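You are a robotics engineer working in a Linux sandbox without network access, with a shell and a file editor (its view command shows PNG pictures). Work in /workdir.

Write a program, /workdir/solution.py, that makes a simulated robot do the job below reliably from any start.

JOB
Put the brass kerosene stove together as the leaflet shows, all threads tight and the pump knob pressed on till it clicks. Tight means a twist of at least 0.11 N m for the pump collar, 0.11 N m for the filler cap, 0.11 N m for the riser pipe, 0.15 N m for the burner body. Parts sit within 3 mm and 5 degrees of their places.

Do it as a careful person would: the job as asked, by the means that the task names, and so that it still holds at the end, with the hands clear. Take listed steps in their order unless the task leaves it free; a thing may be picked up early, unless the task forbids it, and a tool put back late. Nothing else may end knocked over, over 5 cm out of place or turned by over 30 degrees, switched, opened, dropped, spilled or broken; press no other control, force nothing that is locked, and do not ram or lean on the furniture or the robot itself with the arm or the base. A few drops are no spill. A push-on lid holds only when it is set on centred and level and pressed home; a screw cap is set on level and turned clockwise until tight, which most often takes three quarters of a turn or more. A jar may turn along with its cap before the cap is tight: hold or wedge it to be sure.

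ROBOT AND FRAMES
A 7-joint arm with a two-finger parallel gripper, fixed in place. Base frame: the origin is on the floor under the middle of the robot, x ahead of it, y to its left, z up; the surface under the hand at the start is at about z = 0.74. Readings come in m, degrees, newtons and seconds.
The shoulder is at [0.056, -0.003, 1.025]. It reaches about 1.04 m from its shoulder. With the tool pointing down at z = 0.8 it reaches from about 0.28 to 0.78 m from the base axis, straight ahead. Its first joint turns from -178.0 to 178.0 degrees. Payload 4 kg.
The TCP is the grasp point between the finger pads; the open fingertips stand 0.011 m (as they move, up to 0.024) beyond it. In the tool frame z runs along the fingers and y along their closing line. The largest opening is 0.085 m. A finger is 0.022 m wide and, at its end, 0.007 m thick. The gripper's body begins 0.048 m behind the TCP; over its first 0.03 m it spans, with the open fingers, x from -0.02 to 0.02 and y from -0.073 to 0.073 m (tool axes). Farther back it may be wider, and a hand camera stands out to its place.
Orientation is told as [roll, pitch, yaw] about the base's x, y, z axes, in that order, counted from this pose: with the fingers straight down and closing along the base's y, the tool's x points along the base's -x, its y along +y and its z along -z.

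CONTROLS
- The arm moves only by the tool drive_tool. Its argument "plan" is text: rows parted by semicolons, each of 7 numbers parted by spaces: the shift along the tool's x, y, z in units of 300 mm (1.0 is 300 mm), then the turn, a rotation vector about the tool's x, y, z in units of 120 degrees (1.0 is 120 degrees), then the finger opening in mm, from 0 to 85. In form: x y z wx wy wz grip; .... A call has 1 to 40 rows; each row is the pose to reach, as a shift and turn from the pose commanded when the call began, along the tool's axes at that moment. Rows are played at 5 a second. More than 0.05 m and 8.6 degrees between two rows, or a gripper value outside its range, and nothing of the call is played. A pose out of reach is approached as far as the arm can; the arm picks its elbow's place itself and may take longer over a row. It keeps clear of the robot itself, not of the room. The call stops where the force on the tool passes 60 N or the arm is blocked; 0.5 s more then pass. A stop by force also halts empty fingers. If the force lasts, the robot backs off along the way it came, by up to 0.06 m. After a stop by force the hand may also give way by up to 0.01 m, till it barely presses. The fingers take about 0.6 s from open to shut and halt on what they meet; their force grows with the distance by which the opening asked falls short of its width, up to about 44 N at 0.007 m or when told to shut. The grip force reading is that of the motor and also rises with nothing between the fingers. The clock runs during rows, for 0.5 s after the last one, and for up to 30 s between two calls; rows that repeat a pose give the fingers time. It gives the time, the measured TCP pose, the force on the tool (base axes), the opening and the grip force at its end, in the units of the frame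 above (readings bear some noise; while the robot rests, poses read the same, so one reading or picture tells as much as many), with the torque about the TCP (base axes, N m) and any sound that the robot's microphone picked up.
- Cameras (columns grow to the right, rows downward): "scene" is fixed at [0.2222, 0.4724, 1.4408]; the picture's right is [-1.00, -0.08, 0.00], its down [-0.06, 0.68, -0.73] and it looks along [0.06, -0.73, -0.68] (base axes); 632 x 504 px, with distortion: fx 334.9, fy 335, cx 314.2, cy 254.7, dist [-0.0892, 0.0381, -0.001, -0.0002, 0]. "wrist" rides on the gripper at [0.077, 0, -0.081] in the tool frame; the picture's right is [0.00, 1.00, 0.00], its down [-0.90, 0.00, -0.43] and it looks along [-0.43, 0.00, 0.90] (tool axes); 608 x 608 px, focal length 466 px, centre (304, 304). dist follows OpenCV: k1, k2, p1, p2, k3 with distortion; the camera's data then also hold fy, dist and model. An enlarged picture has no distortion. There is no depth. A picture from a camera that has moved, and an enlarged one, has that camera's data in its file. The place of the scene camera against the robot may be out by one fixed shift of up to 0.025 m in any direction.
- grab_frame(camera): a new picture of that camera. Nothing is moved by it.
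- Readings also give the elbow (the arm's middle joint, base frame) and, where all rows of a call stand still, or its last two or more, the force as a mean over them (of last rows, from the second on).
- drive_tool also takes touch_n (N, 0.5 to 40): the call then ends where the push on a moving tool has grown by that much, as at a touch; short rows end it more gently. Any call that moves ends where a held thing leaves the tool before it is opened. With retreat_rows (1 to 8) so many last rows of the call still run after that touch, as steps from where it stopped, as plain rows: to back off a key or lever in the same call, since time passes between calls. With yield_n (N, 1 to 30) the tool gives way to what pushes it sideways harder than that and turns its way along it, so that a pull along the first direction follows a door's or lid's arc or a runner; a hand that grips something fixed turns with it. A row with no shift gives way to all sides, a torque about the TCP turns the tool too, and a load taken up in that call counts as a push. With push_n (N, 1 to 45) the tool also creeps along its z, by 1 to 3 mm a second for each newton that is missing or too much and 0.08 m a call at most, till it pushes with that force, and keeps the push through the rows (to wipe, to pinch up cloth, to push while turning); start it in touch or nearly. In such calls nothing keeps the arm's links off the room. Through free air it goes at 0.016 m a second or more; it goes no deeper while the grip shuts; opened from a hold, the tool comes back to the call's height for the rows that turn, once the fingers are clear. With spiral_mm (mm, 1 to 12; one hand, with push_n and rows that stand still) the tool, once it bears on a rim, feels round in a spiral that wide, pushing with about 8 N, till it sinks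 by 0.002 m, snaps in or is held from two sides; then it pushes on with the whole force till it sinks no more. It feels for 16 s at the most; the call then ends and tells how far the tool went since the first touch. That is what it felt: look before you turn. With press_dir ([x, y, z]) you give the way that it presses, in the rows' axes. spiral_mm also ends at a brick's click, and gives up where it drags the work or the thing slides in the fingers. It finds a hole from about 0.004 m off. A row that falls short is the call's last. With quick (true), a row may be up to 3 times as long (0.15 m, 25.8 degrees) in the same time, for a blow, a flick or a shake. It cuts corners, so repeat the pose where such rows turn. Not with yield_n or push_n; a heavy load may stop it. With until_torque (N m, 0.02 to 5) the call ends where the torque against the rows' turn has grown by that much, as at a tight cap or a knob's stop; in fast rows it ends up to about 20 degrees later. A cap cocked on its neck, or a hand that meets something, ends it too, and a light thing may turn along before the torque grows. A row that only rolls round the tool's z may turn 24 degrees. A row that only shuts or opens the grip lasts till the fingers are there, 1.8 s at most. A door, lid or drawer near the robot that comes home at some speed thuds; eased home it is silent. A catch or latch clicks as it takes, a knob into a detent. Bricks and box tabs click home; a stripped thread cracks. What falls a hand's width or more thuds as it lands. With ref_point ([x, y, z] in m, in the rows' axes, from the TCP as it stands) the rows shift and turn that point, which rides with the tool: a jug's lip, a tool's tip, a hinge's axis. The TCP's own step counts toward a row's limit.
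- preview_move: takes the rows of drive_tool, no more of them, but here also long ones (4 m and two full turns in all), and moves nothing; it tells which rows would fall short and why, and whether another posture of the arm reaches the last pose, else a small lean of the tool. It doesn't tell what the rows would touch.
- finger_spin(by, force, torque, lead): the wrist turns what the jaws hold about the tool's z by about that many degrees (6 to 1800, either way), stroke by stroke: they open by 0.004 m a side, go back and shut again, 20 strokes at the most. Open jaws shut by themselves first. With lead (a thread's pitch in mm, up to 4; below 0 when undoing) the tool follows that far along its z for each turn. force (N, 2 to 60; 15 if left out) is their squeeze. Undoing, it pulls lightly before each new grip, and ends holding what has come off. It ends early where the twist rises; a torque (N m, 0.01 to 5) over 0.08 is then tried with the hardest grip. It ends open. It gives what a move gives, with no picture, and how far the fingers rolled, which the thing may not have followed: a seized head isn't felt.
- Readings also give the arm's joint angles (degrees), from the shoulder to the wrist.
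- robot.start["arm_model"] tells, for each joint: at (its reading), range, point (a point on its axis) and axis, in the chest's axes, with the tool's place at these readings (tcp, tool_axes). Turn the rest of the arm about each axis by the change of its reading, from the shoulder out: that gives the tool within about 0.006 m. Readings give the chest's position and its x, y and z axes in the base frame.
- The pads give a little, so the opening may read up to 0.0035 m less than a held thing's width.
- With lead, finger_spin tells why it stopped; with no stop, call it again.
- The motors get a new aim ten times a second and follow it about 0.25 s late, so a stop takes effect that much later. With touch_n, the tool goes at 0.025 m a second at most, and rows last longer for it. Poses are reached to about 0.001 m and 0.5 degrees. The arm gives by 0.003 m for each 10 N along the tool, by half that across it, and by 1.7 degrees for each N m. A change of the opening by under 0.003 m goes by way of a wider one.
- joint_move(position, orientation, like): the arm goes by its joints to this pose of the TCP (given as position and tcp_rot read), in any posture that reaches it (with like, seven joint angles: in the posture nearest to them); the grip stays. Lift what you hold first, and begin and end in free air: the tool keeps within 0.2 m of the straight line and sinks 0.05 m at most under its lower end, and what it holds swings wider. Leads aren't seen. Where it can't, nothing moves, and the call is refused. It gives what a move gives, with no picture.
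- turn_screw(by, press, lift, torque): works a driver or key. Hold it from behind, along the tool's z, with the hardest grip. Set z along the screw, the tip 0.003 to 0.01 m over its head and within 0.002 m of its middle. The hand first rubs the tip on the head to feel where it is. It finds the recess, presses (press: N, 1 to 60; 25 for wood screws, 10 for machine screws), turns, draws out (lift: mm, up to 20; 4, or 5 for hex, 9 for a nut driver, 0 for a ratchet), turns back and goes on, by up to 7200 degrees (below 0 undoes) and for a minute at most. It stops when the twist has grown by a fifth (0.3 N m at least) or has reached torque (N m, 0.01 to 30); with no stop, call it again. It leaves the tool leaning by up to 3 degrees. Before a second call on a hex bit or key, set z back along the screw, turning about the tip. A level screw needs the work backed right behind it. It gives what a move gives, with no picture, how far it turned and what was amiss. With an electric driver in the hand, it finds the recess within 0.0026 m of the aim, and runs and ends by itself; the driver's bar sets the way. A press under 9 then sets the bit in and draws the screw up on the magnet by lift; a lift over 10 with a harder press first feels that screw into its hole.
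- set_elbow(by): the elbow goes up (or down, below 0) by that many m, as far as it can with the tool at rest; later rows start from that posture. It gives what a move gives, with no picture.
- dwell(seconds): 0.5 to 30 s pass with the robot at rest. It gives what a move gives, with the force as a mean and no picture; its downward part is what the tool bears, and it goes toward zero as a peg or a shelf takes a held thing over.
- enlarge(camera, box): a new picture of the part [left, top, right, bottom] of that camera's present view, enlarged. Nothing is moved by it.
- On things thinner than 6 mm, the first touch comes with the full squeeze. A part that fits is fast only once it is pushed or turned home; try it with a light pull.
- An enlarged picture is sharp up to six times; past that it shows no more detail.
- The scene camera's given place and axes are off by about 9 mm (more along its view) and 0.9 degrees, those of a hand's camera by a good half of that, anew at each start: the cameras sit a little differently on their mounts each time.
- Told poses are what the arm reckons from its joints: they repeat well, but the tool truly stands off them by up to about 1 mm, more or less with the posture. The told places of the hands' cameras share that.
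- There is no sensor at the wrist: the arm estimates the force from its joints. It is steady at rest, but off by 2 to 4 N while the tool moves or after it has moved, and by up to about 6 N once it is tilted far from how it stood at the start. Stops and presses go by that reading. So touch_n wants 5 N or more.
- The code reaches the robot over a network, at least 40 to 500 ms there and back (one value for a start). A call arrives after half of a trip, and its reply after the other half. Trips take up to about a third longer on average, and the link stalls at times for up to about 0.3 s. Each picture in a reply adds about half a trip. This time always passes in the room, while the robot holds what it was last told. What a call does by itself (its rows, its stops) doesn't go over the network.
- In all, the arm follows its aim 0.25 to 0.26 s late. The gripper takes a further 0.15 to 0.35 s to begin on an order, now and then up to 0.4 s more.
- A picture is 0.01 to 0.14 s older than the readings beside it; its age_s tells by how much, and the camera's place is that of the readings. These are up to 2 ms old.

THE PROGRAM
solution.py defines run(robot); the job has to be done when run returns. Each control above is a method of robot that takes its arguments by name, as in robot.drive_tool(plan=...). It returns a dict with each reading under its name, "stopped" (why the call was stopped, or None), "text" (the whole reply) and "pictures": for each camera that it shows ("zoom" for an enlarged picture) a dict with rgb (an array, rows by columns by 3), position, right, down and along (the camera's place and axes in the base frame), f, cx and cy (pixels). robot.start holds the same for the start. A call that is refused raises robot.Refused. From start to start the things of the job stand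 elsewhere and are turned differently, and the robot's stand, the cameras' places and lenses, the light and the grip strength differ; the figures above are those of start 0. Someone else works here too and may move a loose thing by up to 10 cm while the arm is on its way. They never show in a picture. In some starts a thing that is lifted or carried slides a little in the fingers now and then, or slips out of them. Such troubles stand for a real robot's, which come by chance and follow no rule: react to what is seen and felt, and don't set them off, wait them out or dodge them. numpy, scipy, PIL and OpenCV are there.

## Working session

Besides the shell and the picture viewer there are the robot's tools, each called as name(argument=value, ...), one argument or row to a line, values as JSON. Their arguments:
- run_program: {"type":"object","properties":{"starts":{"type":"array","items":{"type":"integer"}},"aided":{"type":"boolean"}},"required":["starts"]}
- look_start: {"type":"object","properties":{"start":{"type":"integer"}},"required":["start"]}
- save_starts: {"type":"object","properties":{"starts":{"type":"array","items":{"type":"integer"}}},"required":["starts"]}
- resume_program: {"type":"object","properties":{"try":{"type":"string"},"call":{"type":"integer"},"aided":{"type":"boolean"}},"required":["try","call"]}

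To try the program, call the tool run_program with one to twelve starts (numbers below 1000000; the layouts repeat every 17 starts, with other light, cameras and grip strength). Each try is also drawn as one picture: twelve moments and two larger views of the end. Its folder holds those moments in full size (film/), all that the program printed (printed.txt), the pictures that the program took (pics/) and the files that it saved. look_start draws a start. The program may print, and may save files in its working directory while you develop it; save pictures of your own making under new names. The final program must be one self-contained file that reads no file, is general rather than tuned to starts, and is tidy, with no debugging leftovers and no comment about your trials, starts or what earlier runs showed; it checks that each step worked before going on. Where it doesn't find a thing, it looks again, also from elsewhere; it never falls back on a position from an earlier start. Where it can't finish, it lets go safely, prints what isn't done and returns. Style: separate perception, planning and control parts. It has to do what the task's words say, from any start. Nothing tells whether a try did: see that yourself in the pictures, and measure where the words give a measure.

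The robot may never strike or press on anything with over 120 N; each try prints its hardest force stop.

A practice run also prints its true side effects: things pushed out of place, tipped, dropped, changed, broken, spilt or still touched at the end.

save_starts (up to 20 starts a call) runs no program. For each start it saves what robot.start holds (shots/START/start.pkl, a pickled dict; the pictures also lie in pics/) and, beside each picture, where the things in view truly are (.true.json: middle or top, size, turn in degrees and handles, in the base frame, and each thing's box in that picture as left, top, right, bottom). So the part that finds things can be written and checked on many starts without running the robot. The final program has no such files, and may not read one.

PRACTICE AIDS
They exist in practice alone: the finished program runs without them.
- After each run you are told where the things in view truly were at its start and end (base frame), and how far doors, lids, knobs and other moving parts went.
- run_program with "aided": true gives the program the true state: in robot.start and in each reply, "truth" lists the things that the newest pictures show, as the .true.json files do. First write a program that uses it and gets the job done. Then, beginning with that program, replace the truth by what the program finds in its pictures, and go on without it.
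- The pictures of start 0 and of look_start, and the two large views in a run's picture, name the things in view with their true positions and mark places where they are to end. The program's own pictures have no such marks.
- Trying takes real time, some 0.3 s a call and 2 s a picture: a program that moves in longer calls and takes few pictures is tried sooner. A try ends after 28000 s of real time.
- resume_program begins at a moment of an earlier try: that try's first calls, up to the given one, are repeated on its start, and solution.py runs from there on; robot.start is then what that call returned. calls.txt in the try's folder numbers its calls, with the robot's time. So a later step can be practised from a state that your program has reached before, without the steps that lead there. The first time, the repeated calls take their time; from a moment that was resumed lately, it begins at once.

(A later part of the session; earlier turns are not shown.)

run_program(
  starts=[624,625,626,627,628,629],
)

```text
start 624: the program ran to its end; ended at 947 s after 329 calls; force stops 0; side effects: none; picture: runs/061_start624/film.png
truly, at the start (base frame, m): stove tank middle [0.483, -0.287, 0.803], turned 0.0 degrees; pump rod middle [0.51, -0.079, 0.79], turned -124.0 degrees; spirit cup middle [0.315, -0.258, 0.747], turned 90.0 degrees; burner thimble middle [0.327, -0.48, 0.748], turned -106.0 degrees; flame cap middle [0.295, -0.107, 0.752], turned 61.0 degrees; wind shield middle [0.391, -0.065, 0.765], turned 126.0 degrees; stove leg middle [0.536, -0.041, 0.835], turned -124.0 degrees; stove leg middle [0.561, -0.004, 0.835], turned -124.0 degrees; stove leg middle [0.586, 0.033, 0.835], turned -124.0 degrees; pan ring middle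 [0.612, -0.599, 0.75], turned -117.0 degrees; filler cap middle [0.381, -0.422, 0.75], turned 115.0 degrees; riser pipe middle [0.485, -0.116, 0.809], turned -124.0 degrees; pump collar middle [0.547, -0.433, 0.748], turned 125.0 degrees; burner body middle [0.402, -0.682, 0.761], turned 9.0 degrees; pump knob middle [0.42, -0.506, 0.753], turned -46.0 degrees; peg block middle [0.536, -0.041, 0.764], turned 56.0 degrees
truly, at the end (base frame, m): stove tank middle [0.484, -0.288, 0.803], turned 0.0 degrees; spirit cup middle [0.484, -0.277, 0.867], turned 109.0 degrees; flame cap middle [0.484, -0.277, 0.908], turned 50.0 degrees; wind shield middle [0.483, -0.276, 0.895], turned 106.0 degrees; stove leg middle [0.484, -0.37, 0.851], turned -160.0 degrees; stove leg middle [0.565, -0.229, 0.851], turned -140.0 degrees; stove leg middle [0.402, -0.229, 0.851], turned -161.0 degrees; pan ring middle [0.475, -0.27, 0.937], turned -120.0 degrees; filler cap middle [0.433, -0.305, 0.826], turned 125.0 degrees; riser pipe middle [0.483, -0.276, 0.844], turned -150.0 degrees; pump collar middle [0.534, -0.305, 0.863], turned 138.0 degrees; burner body middle [0.483, -0.276, 0.885], turned 20.0 degrees; pump knob middle [0.534, -0.306, 0.9], turned -26.0 degrees; leaflet middle [0.765, -0.217, 0.873], turned -98.0 degrees; peg block middle [0.536, -0.041, 0.764], turned 56.0 degrees
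The stove is put together.

start 625: the program ran to its end; ended at 962 s after 313 calls; force stops 0; side effects: none; picture: runs/061_start625/film.png
truly, at the start (base frame, m): stove tank middle [0.555, 0.426, 0.803], turned -139.0 degrees; pump rod middle [0.368, 0.53, 0.79], turned -53.0 degrees; spirit cup middle [0.586, 0.236, 0.747], turned 16.0 degrees; burner thimble middle [0.494, 0.26, 0.748], turned 56.0 degrees; flame cap middle [0.461, 0.579, 0.752], turned -4.0 degrees; wind shield middle [0.351, 0.37, 0.765], turned 68.0 degrees; stove leg middle [0.341, 0.566, 0.835], turned -53.0 degrees; stove leg middle [0.314, 0.602, 0.835], turned -53.0 degrees; stove leg middle [0.287, 0.638, 0.835], turned -53.0 degrees; pan ring middle [0.788, 0.193, 0.75], turned -38.0 degrees; filler cap middle [0.686, 0.297, 0.75], turned 41.0 degrees; riser pipe middle [0.395, 0.494, 0.809], turned -53.0 degrees; pump collar middle [0.422, 0.319, 0.748], turned 31.0 degrees; burner body middle [0.627, 0.025, 0.761], turned 92.0 degrees; pump knob middle [0.558, 0.083, 0.753], turned 66.0 degrees; peg block middle [0.341, 0.566, 0.764], turned 127.0 degrees
truly, at the end (base frame, m): stove tank middle [0.555, 0.426, 0.803], turned -139.0 degrees; pump rod middle [0.505, 0.406, 0.853], turned -102.0 degrees; spirit cup middle [0.562, 0.416, 0.867], turned 37.0 degrees; flame cap middle [0.562, 0.417, 0.908], turned -24.0 degrees; wind shield middle [0.562, 0.417, 0.895], turned 59.0 degrees; stove leg middle [0.5, 0.488, 0.851], turned -75.0 degrees; stove leg middle [0.532, 0.328, 0.851], turned -88.0 degrees; stove leg middle [0.654, 0.435, 0.851], turned -89.0 degrees; pan ring middle [0.559, 0.407, 0.937], turned -19.0 degrees; filler cap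 middle [0.581, 0.472, 0.826], turned 51.0 degrees; riser pipe middle [0.562, 0.417, 0.844], turned -79.0 degrees; pump collar middle [0.505, 0.406, 0.863], turned 63.0 degrees; burner body middle [0.562, 0.417, 0.885], turned 112.0 degrees; pump knob middle [0.505, 0.406, 0.9], turned 97.0 degrees; leaflet middle [0.608, 0.685, 0.873], turned -47.0 degrees; peg block middle [0.341, 0.566, 0.764], turned 127.0 degrees
The stove is put together.

start 626: the program ran to its end; ended at 857 s after 307 calls; force stops 0; side effects: none; picture: runs/061_start626/film.png
truly, at the start (base frame, m): stove tank middle [0.496, 0.223, 0.803], turned 141.0 degrees; pump rod middle [0.406, 0.446, 0.79], turned -57.0 degrees; spirit cup middle [0.731, 0.271, 0.747], turned -152.0 degrees; burner thimble middle [0.652, -0.046, 0.748], turned 124.0 degrees; flame cap middle [0.363, 0.303, 0.752], turned 91.0 degrees; wind shield middle [0.285, 0.391, 0.765], turned -144.0 degrees; stove leg middle [0.381, 0.483, 0.835], turned -57.0 degrees; stove leg middle [0.357, 0.521, 0.835], turned -57.0 degrees; stove leg middle [0.332, 0.559, 0.835], turned -57.0 degrees; pan ring middle [0.871, 0.119, 0.75], turned 160.0 degrees; filler cap middle [0.794, -0.048, 0.75], turned -119.0 degrees; riser pipe middle [0.43, 0.408, 0.809], turned -57.0 degrees; pump collar middle [0.623, 0.294, 0.748], turned 172.0 degrees; burner body middle [0.698, -0.091, 0.761], turned -58.0 degrees; pump knob middle [0.531, 0.049, 0.753], turned 0.0 degrees; peg block middle [0.381, 0.483, 0.764], turned 123.0 degrees
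truly, at the end (base frame, m): stove tank middle [0.496, 0.223, 0.803], turned 141.0 degrees; spirit cup middle [0.489, 0.214, 0.867], turned -111.0 degrees; flame cap middle [0.489, 0.213, 0.908], turned 62.0 degrees; wind shield middle [0.489, 0.214, 0.895], turned -173.0 degrees; stove leg middle [0.547, 0.287, 0.851], turned -89.0 degrees; stove leg middle [0.396, 0.227, 0.851], turned -88.0 degrees; stove leg middle [0.523, 0.126, 0.851], turned -109.0 degrees; pan ring middle [0.495, 0.222, 0.937], turned 141.0 degrees; filler cap middle [0.546, 0.205, 0.826], turned -93.0 degrees; pump collar middle [0.468, 0.268, 0.863], turned 178.0 degrees; burner body middle [0.489, 0.214, 0.885], turned -42.0 degrees; pump knob middle [0.468, 0.268, 0.9], turned 71.0 degrees; leaflet middle [0.662, 0.554, 0.873], turned -46.0 degrees; peg block middle [0.381, 0.483, 0.764], turned 123.0 degrees
The stove is put together.

start 627: the program ran to its end; ended at 936 s after 350 calls; force stops 0; side effects: none; picture: runs/061_start627/film.png
truly, at the start (base frame, m): stove tank middle [0.457, 0.2, 0.803], turned 25.0 degrees; pump rod middle [0.369, 0.429, 0.79], turned -47.0 degrees; spirit cup middle [0.517, 0.391, 0.747], turned -172.0 degrees; burner thimble middle [0.64, 0.03, 0.748], turned 49.0 degrees; flame cap middle [0.424, 0.51, 0.752], turned 107.0 degrees; wind shield middle [0.242, 0.288, 0.765], turned -43.0 degrees; stove leg middle [0.338, 0.462, 0.835], turned -47.0 degrees; stove leg middle [0.307, 0.495, 0.835], turned -47.0 degrees; stove leg middle [0.276, 0.528, 0.835], turned -47.0 degrees; pan ring middle [0.828, 0.121, 0.75], turned -111.0 degrees; filler cap middle [0.705, -0.123, 0.75], turned -83.0 degrees; riser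 pipe middle [0.4, 0.397, 0.809], turned -47.0 degrees; pump collar middle [0.553, 0.0, 0.748], turned 25.0 degrees; burner body middle [0.562, -0.072, 0.761], turned 138.0 degrees; pump knob middle [0.78, -0.07, 0.753], turned -100.0 degrees; peg block middle [0.338, 0.462, 0.764], turned 133.0 degrees
truly, at the end (base frame, m): stove tank middle [0.457, 0.2, 0.803], turned 25.0 degrees; spirit cup middle [0.453, 0.21, 0.867], turned 173.0 degrees; flame cap middle [0.451, 0.209, 0.908], turned 84.0 degrees; wind shield middle [0.453, 0.21, 0.895], turned -77.0 degrees; stove leg middle [0.492, 0.125, 0.851], turned -85.0 degrees; stove leg middle [0.505, 0.287, 0.851], turned -85.0 degrees; stove leg middle [0.358, 0.218, 0.851], turned -69.0 degrees; pan ring middle [0.442, 0.212, 0.937], turned -95.0 degrees; filler cap middle [0.419, 0.163, 0.826], turned -46.0 degrees; riser pipe middle [0.452, 0.21, 0.844], turned -94.0 degrees; pump collar middle [0.51, 0.205, 0.863], turned 53.0 degrees; burner body middle [0.452, 0.21, 0.885], turned 147.0 degrees; pump knob middle [0.51, 0.205, 0.9], turned -90.0 degrees; peg block middle [0.338, 0.462, 0.764], turned 133.0 degrees
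Trouble with the stove leg: it slipped from the fingers.
The stove is put together.

start 628: the program ran to its end; ended at 998 s after 323 calls; force stops 0; side effects: none; picture: runs/061_start628/film.png
truly, at the start (base frame, m): stove tank middle [0.503, 0.215, 0.803], turned -138.0 degrees; pump rod middle [0.413, 0.4, 0.79], turned -26.0 degrees; spirit cup middle [0.618, 0.021, 0.747], turned 91.0 degrees; burner thimble middle [0.662, -0.134, 0.748], turned -140.0 degrees; flame cap middle [0.363, 0.15, 0.752], turned -135.0 degrees; wind shield middle [0.31, 0.266, 0.765], turned 136.0 degrees; stove leg middle [0.372, 0.42, 0.835], turned -26.0 degrees; stove leg middle [0.332, 0.44, 0.835], turned -26.0 degrees; stove leg middle [0.292, 0.46, 0.835], turned -26.0 degrees; pan ring middle [0.878, 0.111, 0.75], turned 123.0 degrees; filler cap middle [0.429, 0.071, 0.75], turned 100.0 degrees; riser pipe middle [0.453, 0.38, 0.809], turned -26.0 degrees; pump collar middle [0.631, 0.151, 0.748], turned 36.0 degrees; burner body middle [0.519, -0.034, 0.761], turned -86.0 degrees; pump knob middle [0.678, 0.256, 0.753], turned 74.0 degrees; peg block middle [0.372, 0.42, 0.764], turned 154.0 degrees
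truly, at the end (base frame, m): stove tank middle [0.502, 0.215, 0.803], turned -138.0 degrees; spirit cup middle [0.51, 0.207, 0.867], turned 115.0 degrees; flame cap middle [0.51, 0.207, 0.908], turned -113.0 degrees; wind shield middle [0.51, 0.207, 0.895], turned 108.0 degrees; stove leg middle [0.447, 0.276, 0.851], turned -47.0 degrees; stove leg middle [0.481, 0.117, 0.851], turned -68.0 degrees; stove leg middle [0.602, 0.226, 0.851], turned -68.0 degrees; pan ring middle [0.52, 0.209, 0.937], turned 102.0 degrees; filler cap middle [0.528, 0.262, 0.826], turned 124.0 degrees; riser pipe middle [0.51, 0.207, 0.844], turned -35.0 degrees; pump collar middle [0.453, 0.194, 0.863], turned 68.0 degrees; burner body middle [0.51, 0.207, 0.885], turned -84.0 degrees; pump knob middle [0.453, 0.195, 0.9], turned 75.0 degrees; peg block middle [0.372, 0.42, 0.764], turned 154.0 degrees; leaflet middle [0.72, 0.454, 0.873], turned -40.0 degrees
The stove is put together.

start 629: the program ran to its end; ended at 891 s after 312 calls; force stops 0; side effects: none; picture: runs/061_start629/film.png
truly, at the start (base frame, m): stove tank middle [0.318, -0.063, 0.803], turned 176.0 degrees; pump rod middle [0.429, 0.131, 0.79], turned -89.0 degrees; spirit cup middle [0.375, -0.29, 0.747], turned 86.0 degrees; burner thimble middle [0.28, -0.415, 0.748], turned -143.0 degrees; flame cap middle [0.527, 0.177, 0.752], turned 168.0 degrees; wind shield middle [0.285, 0.165, 0.765], turned -163.0 degrees; stove leg middle [0.428, 0.176, 0.835], turned -89.0 degrees; stove leg middle [0.427, 0.221, 0.835], turned -89.0 degrees; stove leg middle [0.426, 0.266, 0.835], turned -89.0 degrees; pan ring middle [0.611, -0.411, 0.75], turned 50.0 degrees; filler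 cap middle [0.306, -0.208, 0.75], turned 53.0 degrees; riser pipe middle [0.429, 0.086, 0.809], turned -89.0 degrees; pump collar middle [0.393, -0.212, 0.748], turned 27.0 degrees; burner body middle [0.547, -0.168, 0.761], turned -3.0 degrees; pump knob middle [0.421, -0.457, 0.753], turned 16.0 degrees; peg block middle [0.428, 0.176, 0.764], turned 91.0 degrees
truly, at the end (base frame, m): stove tank middle [0.317, -0.062, 0.803], turned 175.0 degrees; pump rod middle [0.269, -0.04, 0.853], turned -155.0 degrees; spirit cup middle [0.317, -0.074, 0.867], turned 110.0 degrees; flame cap middle [0.318, -0.073, 0.908], turned 133.0 degrees; wind shield middle [0.317, -0.074, 0.895], turned 142.0 degrees; stove leg middle [0.325, 0.021, 0.851], turned -115.0 degrees; stove leg middle [0.231, -0.113, 0.851], turned -155.0 degrees; stove leg middle [0.393, -0.127, 0.851], turned -145.0 degrees; pan ring middle [0.325, -0.079, 0.937], turned 55.0 degrees; filler cap middle [0.369, -0.049, 0.826], turned 102.0 degrees; riser pipe middle [0.316, -0.073, 0.844], turned -135.0 degrees; pump collar middle [0.269, -0.04, 0.863], turned 45.0 degrees; burner body middle [0.316, -0.073, 0.885], turned -27.0 degrees; pump knob middle [0.268, -0.04, 0.9], turned 51.0 degrees; peg block middle [0.428, 0.176, 0.764], turned 91.0 degrees
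The stove is put together.
```

```bash
cd /workdir && export OMP_NUM_THREADS=1 && timeout 200 python3 dev/seat.py 061 || timeout 200 python3 dev/seat.py 61; ls runs/061_start627; cat dev/seat.py
```

```text
624 [121, 182, 229, 247, 266, 307, 325, 345, 364]
625 [118, 165, 207, 227, 246, 285, 306, 328, 348]
626 [125, 168, 210, 229, 249, 284, 303, 321, 338]
627 [127, 172, 215, 234, 257, 299, 319, 366, 385]
628 [126, 172, 215, 234, 255, 296, 316, 339, 360]
629 [125, 171, 213, 231, 253, 291, 309, 327, 345]
calls.txt
film
film.png
pics
printed.txt
solution.py
"""contact sheet of the inspection pictures (a zoom that follows no wrist picture) of final-program runs"""
import sys,glob,os,cv2,numpy as np
rows=[]
for d in sorted(sum((glob.glob('/workdir/runs/%03d_start*'%int(a)) for a in sys.argv[1:]),[])):
    F={int(os.path.basename(f).split('_')[0]):f for f in glob.glob(d+'/pics/*.png') if 'scene' not in f}; N=sorted(F)
    pair=lambda i: 0<=i<len(N)-1 and 'wrist' in F[N[i]] and N[i+1]==N[i]+1 and 'zoom' in F[N[i+1]]
    S=[N[i] for i in range(len(N)) if 'zoom' in F[N[i]] and not pair(i-1) and pair(i-2) and (pair(i+1) or i==len(N)-1)]
    ims=[]
    for n in S[:10]:
        im=cv2.resize(cv2.imread(F[n]),(150,150),interpolation=cv2.INTER_AREA); im=(255*(im/255.)**.8).astype(np.uint8)
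        cv2.putText(im,f'{d[-3:]}:{n}',(2,12),0,.4,(0,255,0)); ims.append(im)
    ims+=[np.zeros((150,150,3),np.uint8)]*(10-len(ims)); rows.append(np.hstack(ims)); print(d[-3:],S)
cv2.imwrite('/workdir/view/a.png',np.vstack(rows))
```

View /workdir/runs/061_start627/film.png

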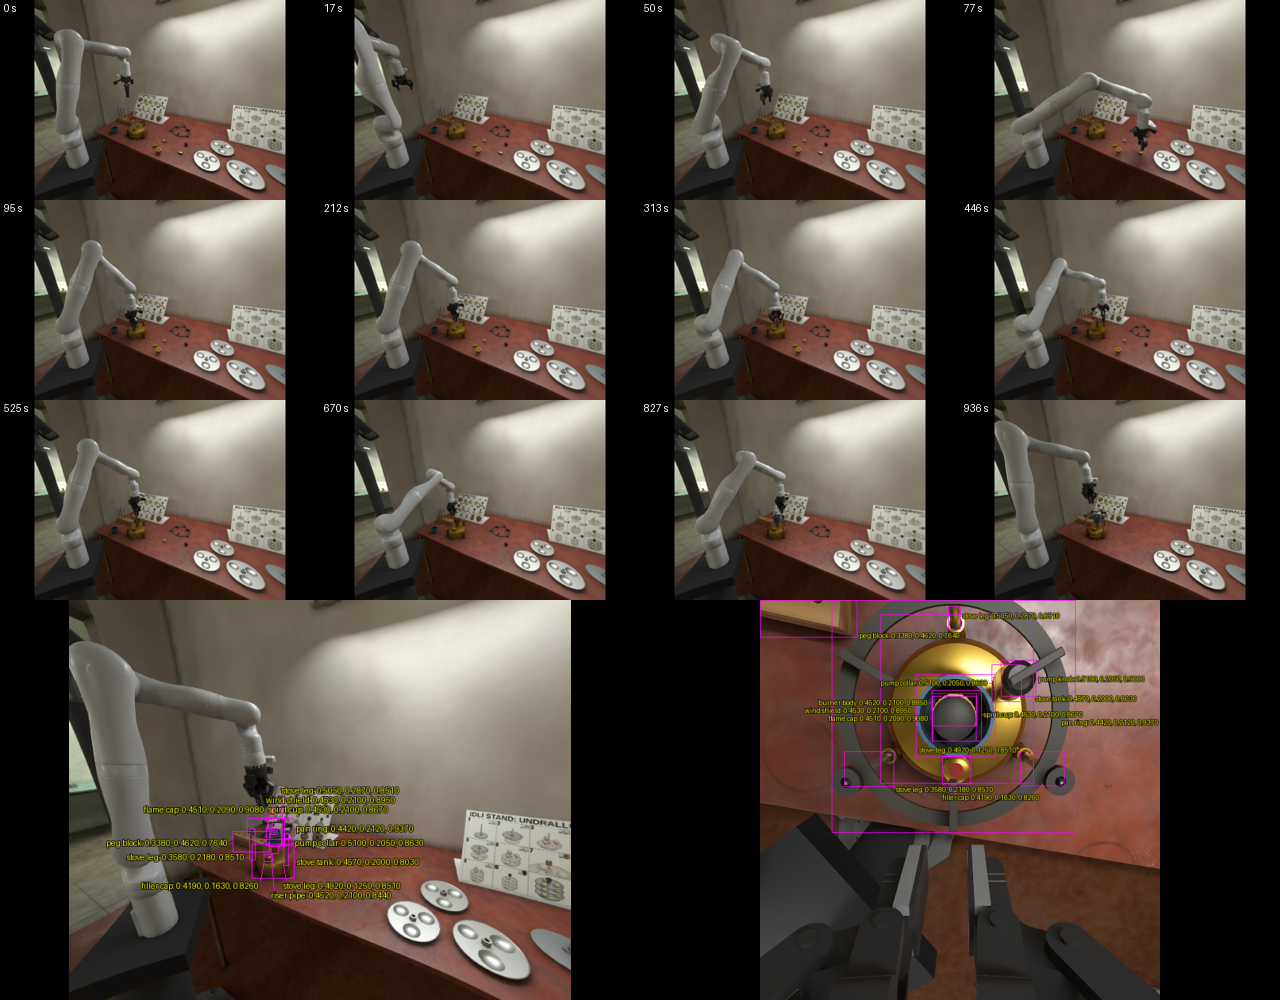

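View /workdir/view/a.png

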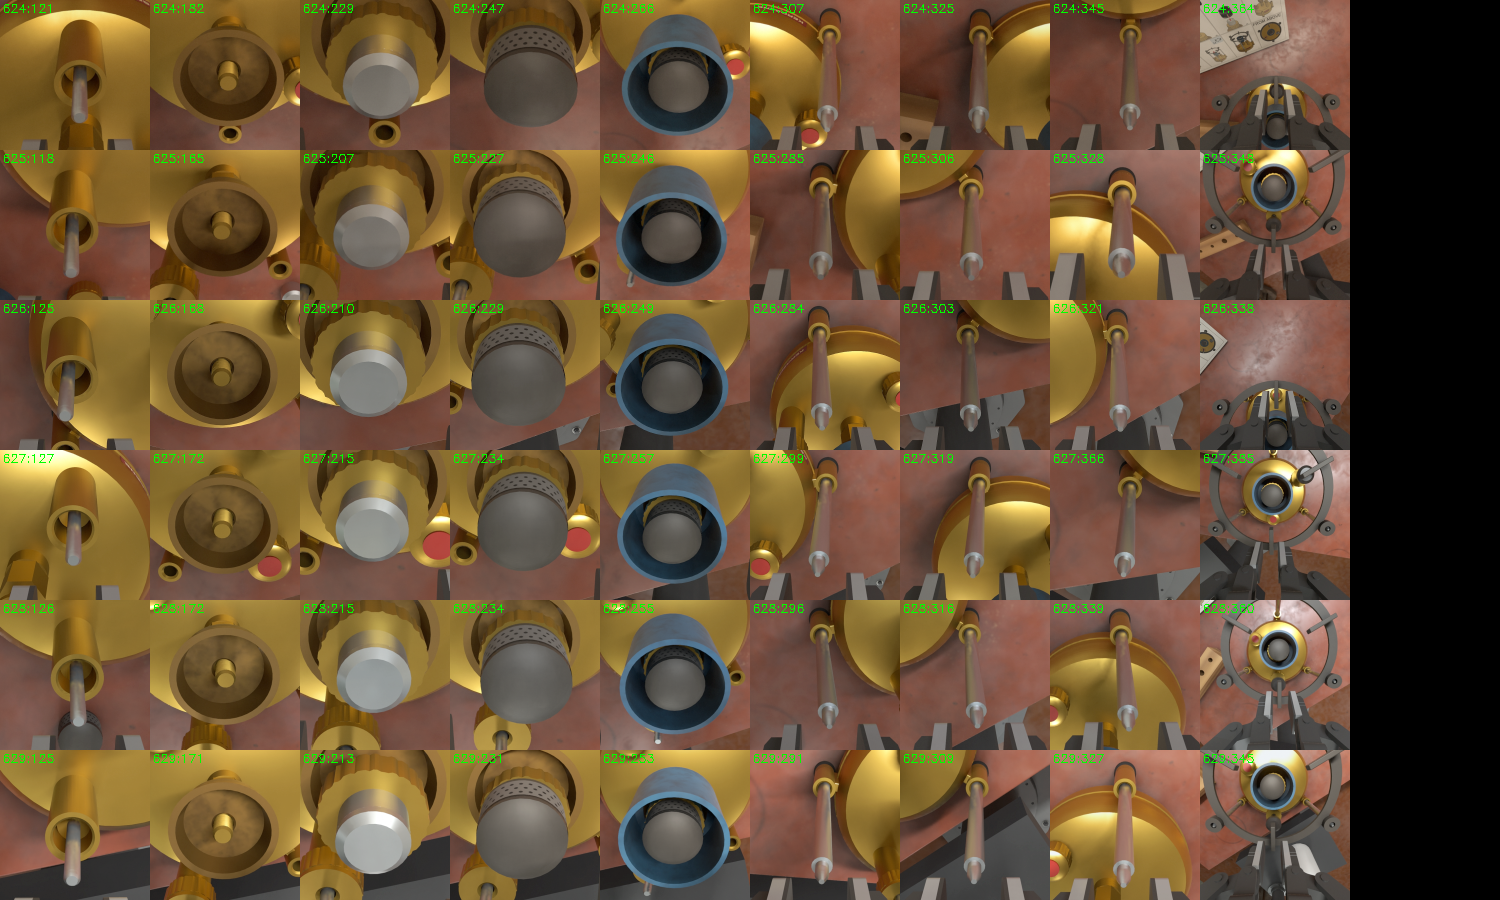

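run_program(
  starts=[630,631,632,633,634,635],
)

```text
start 630: the program ran to its end; ended at 890 s after 318 calls; force stops 0; side effects: none; picture: runs/062_start630/film.png
truly, at the start (base frame, m): stove tank middle [0.505, 0.186, 0.803], turned -49.0 degrees; pump rod middle [0.422, 0.379, 0.79], turned -18.0 degrees; spirit cup middle [0.698, 0.139, 0.747], turned -117.0 degrees; burner thimble middle [0.677, 0.042, 0.748], turned 29.0 degrees; flame cap middle [0.364, 0.239, 0.752], turned 64.0 degrees; wind shield middle [0.205, 0.38, 0.765], turned 41.0 degrees; stove leg middle [0.38, 0.393, 0.835], turned -18.0 degrees; stove leg middle [0.337, 0.407, 0.835], turned -18.0 degrees; stove leg middle [0.294, 0.421, 0.835], turned -18.0 degrees; pan ring middle [0.909, 0.088, 0.75], turned 12.0 degrees; filler cap middle [0.543, -0.016, 0.75], turned 78.0 degrees; riser pipe middle [0.465, 0.366, 0.809], turned -18.0 degrees; pump collar middle [0.585, -0.077, 0.748], turned 69.0 degrees; burner body middle [0.721, -0.017, 0.761], turned -19.0 degrees; pump knob middle [0.373, 0.101, 0.753], turned -139.0 degrees
truly, at the end (base frame, m): stove tank middle [0.504, 0.186, 0.803], turned -49.0 degrees; spirit cup middle [0.513, 0.194, 0.867], turned -73.0 degrees; flame cap middle [0.514, 0.194, 0.908], turned 46.0 degrees; wind shield middle [0.513, 0.194, 0.895], turned -9.0 degrees; stove leg middle [0.442, 0.131, 0.851], turned -39.0 degrees; stove leg middle [0.602, 0.163, 0.851], turned -58.0 degrees; stove leg middle [0.495, 0.285, 0.851], turned -49.0 degrees; pan ring middle [0.506, 0.186, 0.937], turned -49.0 degrees; filler cap middle [0.458, 0.212, 0.826], turned 111.0 degrees; riser pipe middle [0.513, 0.193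, 0.844], turned -35.0 degrees; pump collar middle [0.524, 0.136, 0.863], turned 104.0 degrees; burner body middle [0.513, 0.193, 0.885], turned -19.0 degrees; pump knob middle [0.524, 0.135, 0.9], turned -88.0 degrees; peg block middle [0.38, 0.393, 0.764], turned 162.0 degrees; leaflet middle [0.677, 0.483, 0.873], turned -43.0 degrees
The stove is put together.

start 631: the program ran to its end; ended at 1049 s after 353 calls; force stops 0; side effects: none; picture: runs/062_start631/film.png
truly, at the start (base frame, m): stove tank middle [0.564, 0.142, 0.803], turned 99.0 degrees; pump rod middle [0.443, 0.35, 0.79], turned -39.0 degrees; spirit cup middle [0.737, -0.129, 0.747], turned -131.0 degrees; burner thimble middle [0.72, -0.024, 0.748], turned -58.0 degrees; flame cap middle [0.34, 0.212, 0.752], turned 168.0 degrees; pan ring middle [0.882, 0.023, 0.75], turned -59.0 degrees; filler cap middle [0.664, -0.07, 0.75], turned 12.0 degrees; riser pipe middle [0.478, 0.321, 0.809], turned -39.0 degrees; pump collar middle [0.39, 0.26, 0.748], turned 92.0 degrees; burner body middle [0.799, 0.176, 0.761], turned -48.0 degrees; peg block middle [0.408, 0.378, 0.764], turned 141.0 degrees
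truly, at the end (base frame, m): stove tank middle [0.564, 0.142, 0.803], turned 98.0 degrees; spirit cup middle [0.553, 0.141, 0.867], turned -99.0 degrees; flame cap middle [0.553, 0.141, 0.908], turned 146.0 degrees; wind shield middle [0.552, 0.14, 0.895], turned -77.0 degrees; stove leg middle [0.645, 0.154, 0.851], turned -72.0 degrees; stove leg middle [0.494, 0.214, 0.851], turned -61.0 degrees; stove leg middle [0.518, 0.053, 0.851], turned -92.0 degrees; pan ring middle [0.549, 0.132, 0.937], turned -22.0 degrees; filler cap middle [0.588, 0.095, 0.826], turned 32.0 degrees; pump collar middle [0.573, 0.194, 0.863], turned 71.0 degrees; burner body middle [0.552, 0.14, 0.885], turned -60.0 degrees; pump knob middle [0.574, 0.195, 0.9], turned -149.0 degrees; peg block middle [0.408, 0.378, 0.764], turned 141.0 degrees
The stove is put together.

start 632: the program ran to its end; ended at 952 s after 308 calls; force stops 0; side effects: none; picture: runs/062_start632/film.png
truly, at the start (base frame, m): stove tank middle [0.504, -0.101, 0.803], turned 39.0 degrees; pump rod middle [0.475, 0.141, 0.79], turned -96.0 degrees; spirit cup middle [0.419, -0.284, 0.747], turned -80.0 degrees; burner thimble middle [0.316, -0.185, 0.748], turned 3.0 degrees; flame cap middle [0.556, 0.185, 0.752], turned 128.0 degrees; wind shield middle [0.38, 0.273, 0.765], turned -85.0 degrees; stove leg middle [0.479, 0.185, 0.835], turned -96.0 degrees; stove leg middle [0.484, 0.23, 0.835], turned -96.0 degrees; stove leg middle [0.489, 0.275, 0.835], turned -96.0 degrees; pan ring middle [0.644, -0.427, 0.75], turned 163.0 degrees; filler cap middle [0.34, -0.333, 0.75], turned 55.0 degrees; riser pipe middle [0.47, 0.096, 0.809], turned -96.0 degrees; pump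 collar middle [0.42, -0.371, 0.748], turned 126.0 degrees; burner body middle [0.346, -0.435, 0.761], turned 173.0 degrees; pump knob middle [0.28, -0.034, 0.753], turned -12.0 degrees; peg block middle [0.479, 0.185, 0.764], turned 84.0 degrees
truly, at the end (base frame, m): stove tank middle [0.504, -0.101, 0.803], turned 39.0 degrees; spirit cup middle [0.498, -0.093, 0.867], turned -55.0 degrees; flame cap middle [0.497, -0.092, 0.908], turned 96.0 degrees; wind shield middle [0.498, -0.093, 0.895], turned -136.0 degrees; stove leg middle [0.556, -0.165, 0.851], turned -142.0 degrees; stove leg middle [0.53, -0.005, 0.851], turned -121.0 degrees; stove leg middle [0.404, -0.107, 0.851], turned -152.0 degrees; pan ring middle [0.5, -0.083, 0.937], turned 159.0 degrees; filler cap middle [0.476, -0.147, 0.826], turned 88.0 degrees; riser pipe middle [0.497, -0.092, 0.844], turned -131.0 degrees; pump collar middle [0.554, -0.083, 0.863], turned 168.0 degrees; burner body middle [0.497, -0.092, 0.885], turned -163.0 degrees; pump knob middle [0.555, -0.083, 0.9], turned -13.0 degrees; peg block middle [0.479, 0.185, 0.764], turned 84.0 degrees; leaflet middle [0.775, 0.046, 0.873], turned -84.0 degrees
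The stove is put together.

start 633: the program ran to its end; ended at 921 s after 320 calls; force stops 0; side effects: none; picture: runs/062_start633/film.png
truly, at the start (base frame, m): stove tank middle [0.558, 0.236, 0.803], turned 141.0 degrees; pump rod middle [0.424, 0.383, 0.79], turned -57.0 degrees; spirit cup middle [0.531, 0.041, 0.747], turned -28.0 degrees; burner thimble middle [0.892, 0.043, 0.748], turned 52.0 degrees; flame cap middle [0.228, 0.472, 0.752], turned 152.0 degrees; wind shield middle [0.291, 0.329, 0.765], turned 73.0 degrees; stove leg middle [0.399, 0.421, 0.835], turned -57.0 degrees; stove leg middle [0.375, 0.459, 0.835], turned -57.0 degrees; stove leg middle [0.35, 0.496, 0.835], turned -57.0 degrees; pan ring middle [0.802, 0.161, 0.75], turned 132.0 degrees; filler cap middle [0.633, 0.397, 0.75], turned -102.0 degrees; riser pipe middle [0.449, 0.346, 0.809], turned -57.0 degrees; pump knob middle [0.607, 0.082, 0.753], turned -133.0 degrees; peg block middle [0.399, 0.421, 0.764], turned 123.0 degrees
truly, at the end (base frame, m): stove tank middle [0.559, 0.236, 0.803], turned 141.0 degrees; spirit cup middle [0.551, 0.228, 0.867], turned 23.0 degrees; flame cap middle [0.551, 0.228, 0.908], turned 103.0 degrees; wind shield middle [0.551, 0.227, 0.895], turned 34.0 degrees; stove leg middle [0.61, 0.3, 0.851], turned -69.0 degrees; stove leg middle [0.458, 0.241, 0.851], turned -89.0 degrees; stove leg middle [0.585, 0.14, 0.851], turned -109.0 degrees; pan ring middle [0.558, 0.236, 0.937], turned 141.0 degrees; filler cap middle [0.609, 0.218, 0.826], turned -110.0 degrees; pump collar middle [0.53, 0.281, 0.863], turned 171.0 degrees; burner body middle [0.551, 0.227, 0.885], turned 107.0 degrees; pump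 knob middle [0.53, 0.282, 0.9], turned -32.0 degrees; peg block middle [0.399, 0.421, 0.764], turned 123.0 degrees
The stove is put together.

start 634: the program ran to its end; ended at 960 s after 312 calls; force stops 0; side effects: none; picture: runs/062_start634/film.png
truly, at the start (base frame, m): stove tank middle [0.476, 0.278, 0.803], turned -45.0 degrees; pump rod middle [0.356, 0.455, 0.79], turned -39.0 degrees; spirit cup middle [0.498, 0.478, 0.747], turned 156.0 degrees; burner thimble middle [0.574, 0.153, 0.748], turned -63.0 degrees; flame cap middle [0.4, 0.567, 0.752], turned 126.0 degrees; wind shield middle [0.242, 0.428, 0.765], turned -175.0 degrees; stove leg middle [0.321, 0.483, 0.835], turned -39.0 degrees; stove leg middle [0.286, 0.512, 0.835], turned -39.0 degrees; stove leg middle [0.252, 0.541, 0.835], turned -39.0 degrees; pan ring middle [0.867, 0.206, 0.75], turned -45.0 degrees; filler cap middle [0.441, 0.129, 0.75], turned 166.0 degrees; riser pipe middle [0.391, 0.426, 0.809], turned -39.0 degrees; pump collar middle [0.324, 0.348, 0.748], turned 129.0 degrees; burner body middle [0.642, 0.362, 0.761], turned -122.0 degrees; pump knob middle [0.642, 0.017, 0.753], turned -40.0 degrees
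truly, at the end (base frame, m): stove tank middle [0.476, 0.278, 0.803], turned -45.0 degrees; pump rod middle [0.5, 0.229, 0.853], turned -115.0 degrees; flame cap middle [0.484, 0.286, 0.908], turned 101.0 degrees; wind shield middle [0.485, 0.286, 0.895], turned 130.0 degrees; stove leg middle [0.418, 0.219, 0.851], turned -65.0 degrees; stove leg middle [0.575, 0.262, 0.851], turned -75.0 degrees; stove leg middle [0.459, 0.377, 0.851], turned -65.0 degrees; pan ring middle [0.494, 0.284, 0.937], turned 75.0 degrees; filler cap middle [0.428, 0.301, 0.826], turned -176.0 degrees; pump collar middle [0.499, 0.23, 0.863], turned 105.0 degrees; burner body middle [0.484, 0.286, 0.885], turned -136.0 degrees; pump knob middle [0.5, 0.229, 0.9], turned 36.0 degrees; peg block middle [0.32, 0.483, 0.764], turned 141.0 degrees
The stove is put together.

start 635: the program ran to its end; ended at 1039 s after 366 calls; force stops 0; side effects: none; picture: runs/062_start635/film.png
truly, at the start (base frame, m): stove tank middle [0.324, 0.336, 0.803], turned -42.0 degrees; pump rod middle [0.186, 0.528, 0.79], turned -18.0 degrees; spirit cup middle [0.493, 0.389, 0.747], turned 142.0 degrees; burner thimble middle [0.433, 0.103, 0.748], turned 38.0 degrees; flame cap middle [0.073, 0.409, 0.752], turned -48.0 degrees; wind shield middle [0.355, 0.571, 0.765], turned -159.0 degrees; stove leg middle [0.144, 0.542, 0.835], turned -18.0 degrees; stove leg middle [0.101, 0.556, 0.835], turned -18.0 degrees; stove leg middle [0.058, 0.57, 0.835], turned -18.0 degrees; pan ring middle [0.759, 0.335, 0.75], turned -160.0 degrees; filler cap middle [0.474, 0.265, 0.75], turned -167.0 degrees; riser pipe middle [0.229, 0.513, 0.809], turned -18.0 degrees; pump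 collar middle [0.489, 0.095, 0.748], turned -50.0 degrees; burner body middle [0.602, 0.112, 0.761], turned -122.0 degrees; pump knob middle [0.365, 0.127, 0.753], turned 62.0 degrees; peg block middle [0.143, 0.542, 0.764], turned 162.0 degrees
truly, at the end (base frame, m): stove tank middle [0.322, 0.335, 0.803], turned -40.0 degrees; spirit cup middle [0.329, 0.344, 0.867], turned 164.0 degrees; flame cap middle [0.329, 0.344, 0.908], turned -89.0 degrees; wind shield middle [0.33, 0.344, 0.895], turned -168.0 degrees; stove leg middle [0.269, 0.272, 0.851], turned -51.0 degrees; stove leg middle [0.421, 0.327, 0.851], turned -61.0 degrees; stove leg middle [0.297, 0.433, 0.851], turned -50.0 degrees; pan ring middle [0.322, 0.337, 0.937], turned -40.0 degrees; filler cap middle [0.272, 0.354, 0.826], turned -120.0 degrees; pump collar middle [0.349, 0.289, 0.863], turned -11.0 degrees; burner body middle [0.329, 0.344, 0.885], turned -43.0 degrees; pump knob middle [0.349, 0.289, 0.9], turned 121.0 degrees
Trouble with the burner body: it slipped from the fingers.
The stove is put together.
```

```bash
cd /workdir && export OMP_NUM_THREADS=1 && timeout 200 python3 dev/seat.py 62; for d in runs/061_* runs/062_*; do echo $d $(grep -ciE "snap" $d/calls.txt) $(grep -ciE "thud|crack" $d/calls.txt); done; head -5 runs/062_start635/calls.txt; grep -nE "until_torque" runs/062_start635/calls.txt | cut -c1-200 | head -5; cmp solution.py runs/062_start635/solution.py && echo same
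```

```text
630 [117, 165, 208, 230, 250, 291, 312, 332, 351]
631 [119, 165, 209, 229, 248, 287, 306, 390]
632 [127, 170, 210, 229, 248, 285, 308, 325, 343]
633 [123, 169, 215, 233, 252, 293, 311, 334, 354]
634 [127, 169, 213, 233, 253, 292, 312, 329, 348]
635 [139, 188, 264, 283, 305, 346, 365, 384, 405]
runs/061_start624 0 0
runs/061_start625 0 0
runs/061_start626 0 0
runs/061_start627 0 0
runs/061_start628 0 0
runs/061_start629 0 0
runs/062_start630 0 0
runs/062_start631 0 0
runs/062_start632 0 0
runs/062_start633 0 0
runs/062_start634 0 0
runs/062_start635 0 0
1 2.6 s drive_tool
2 5.1 s joint_move
3 7.5 s joint_move
4 9.8 s joint_move
5 12.2 s joint_move
same
```

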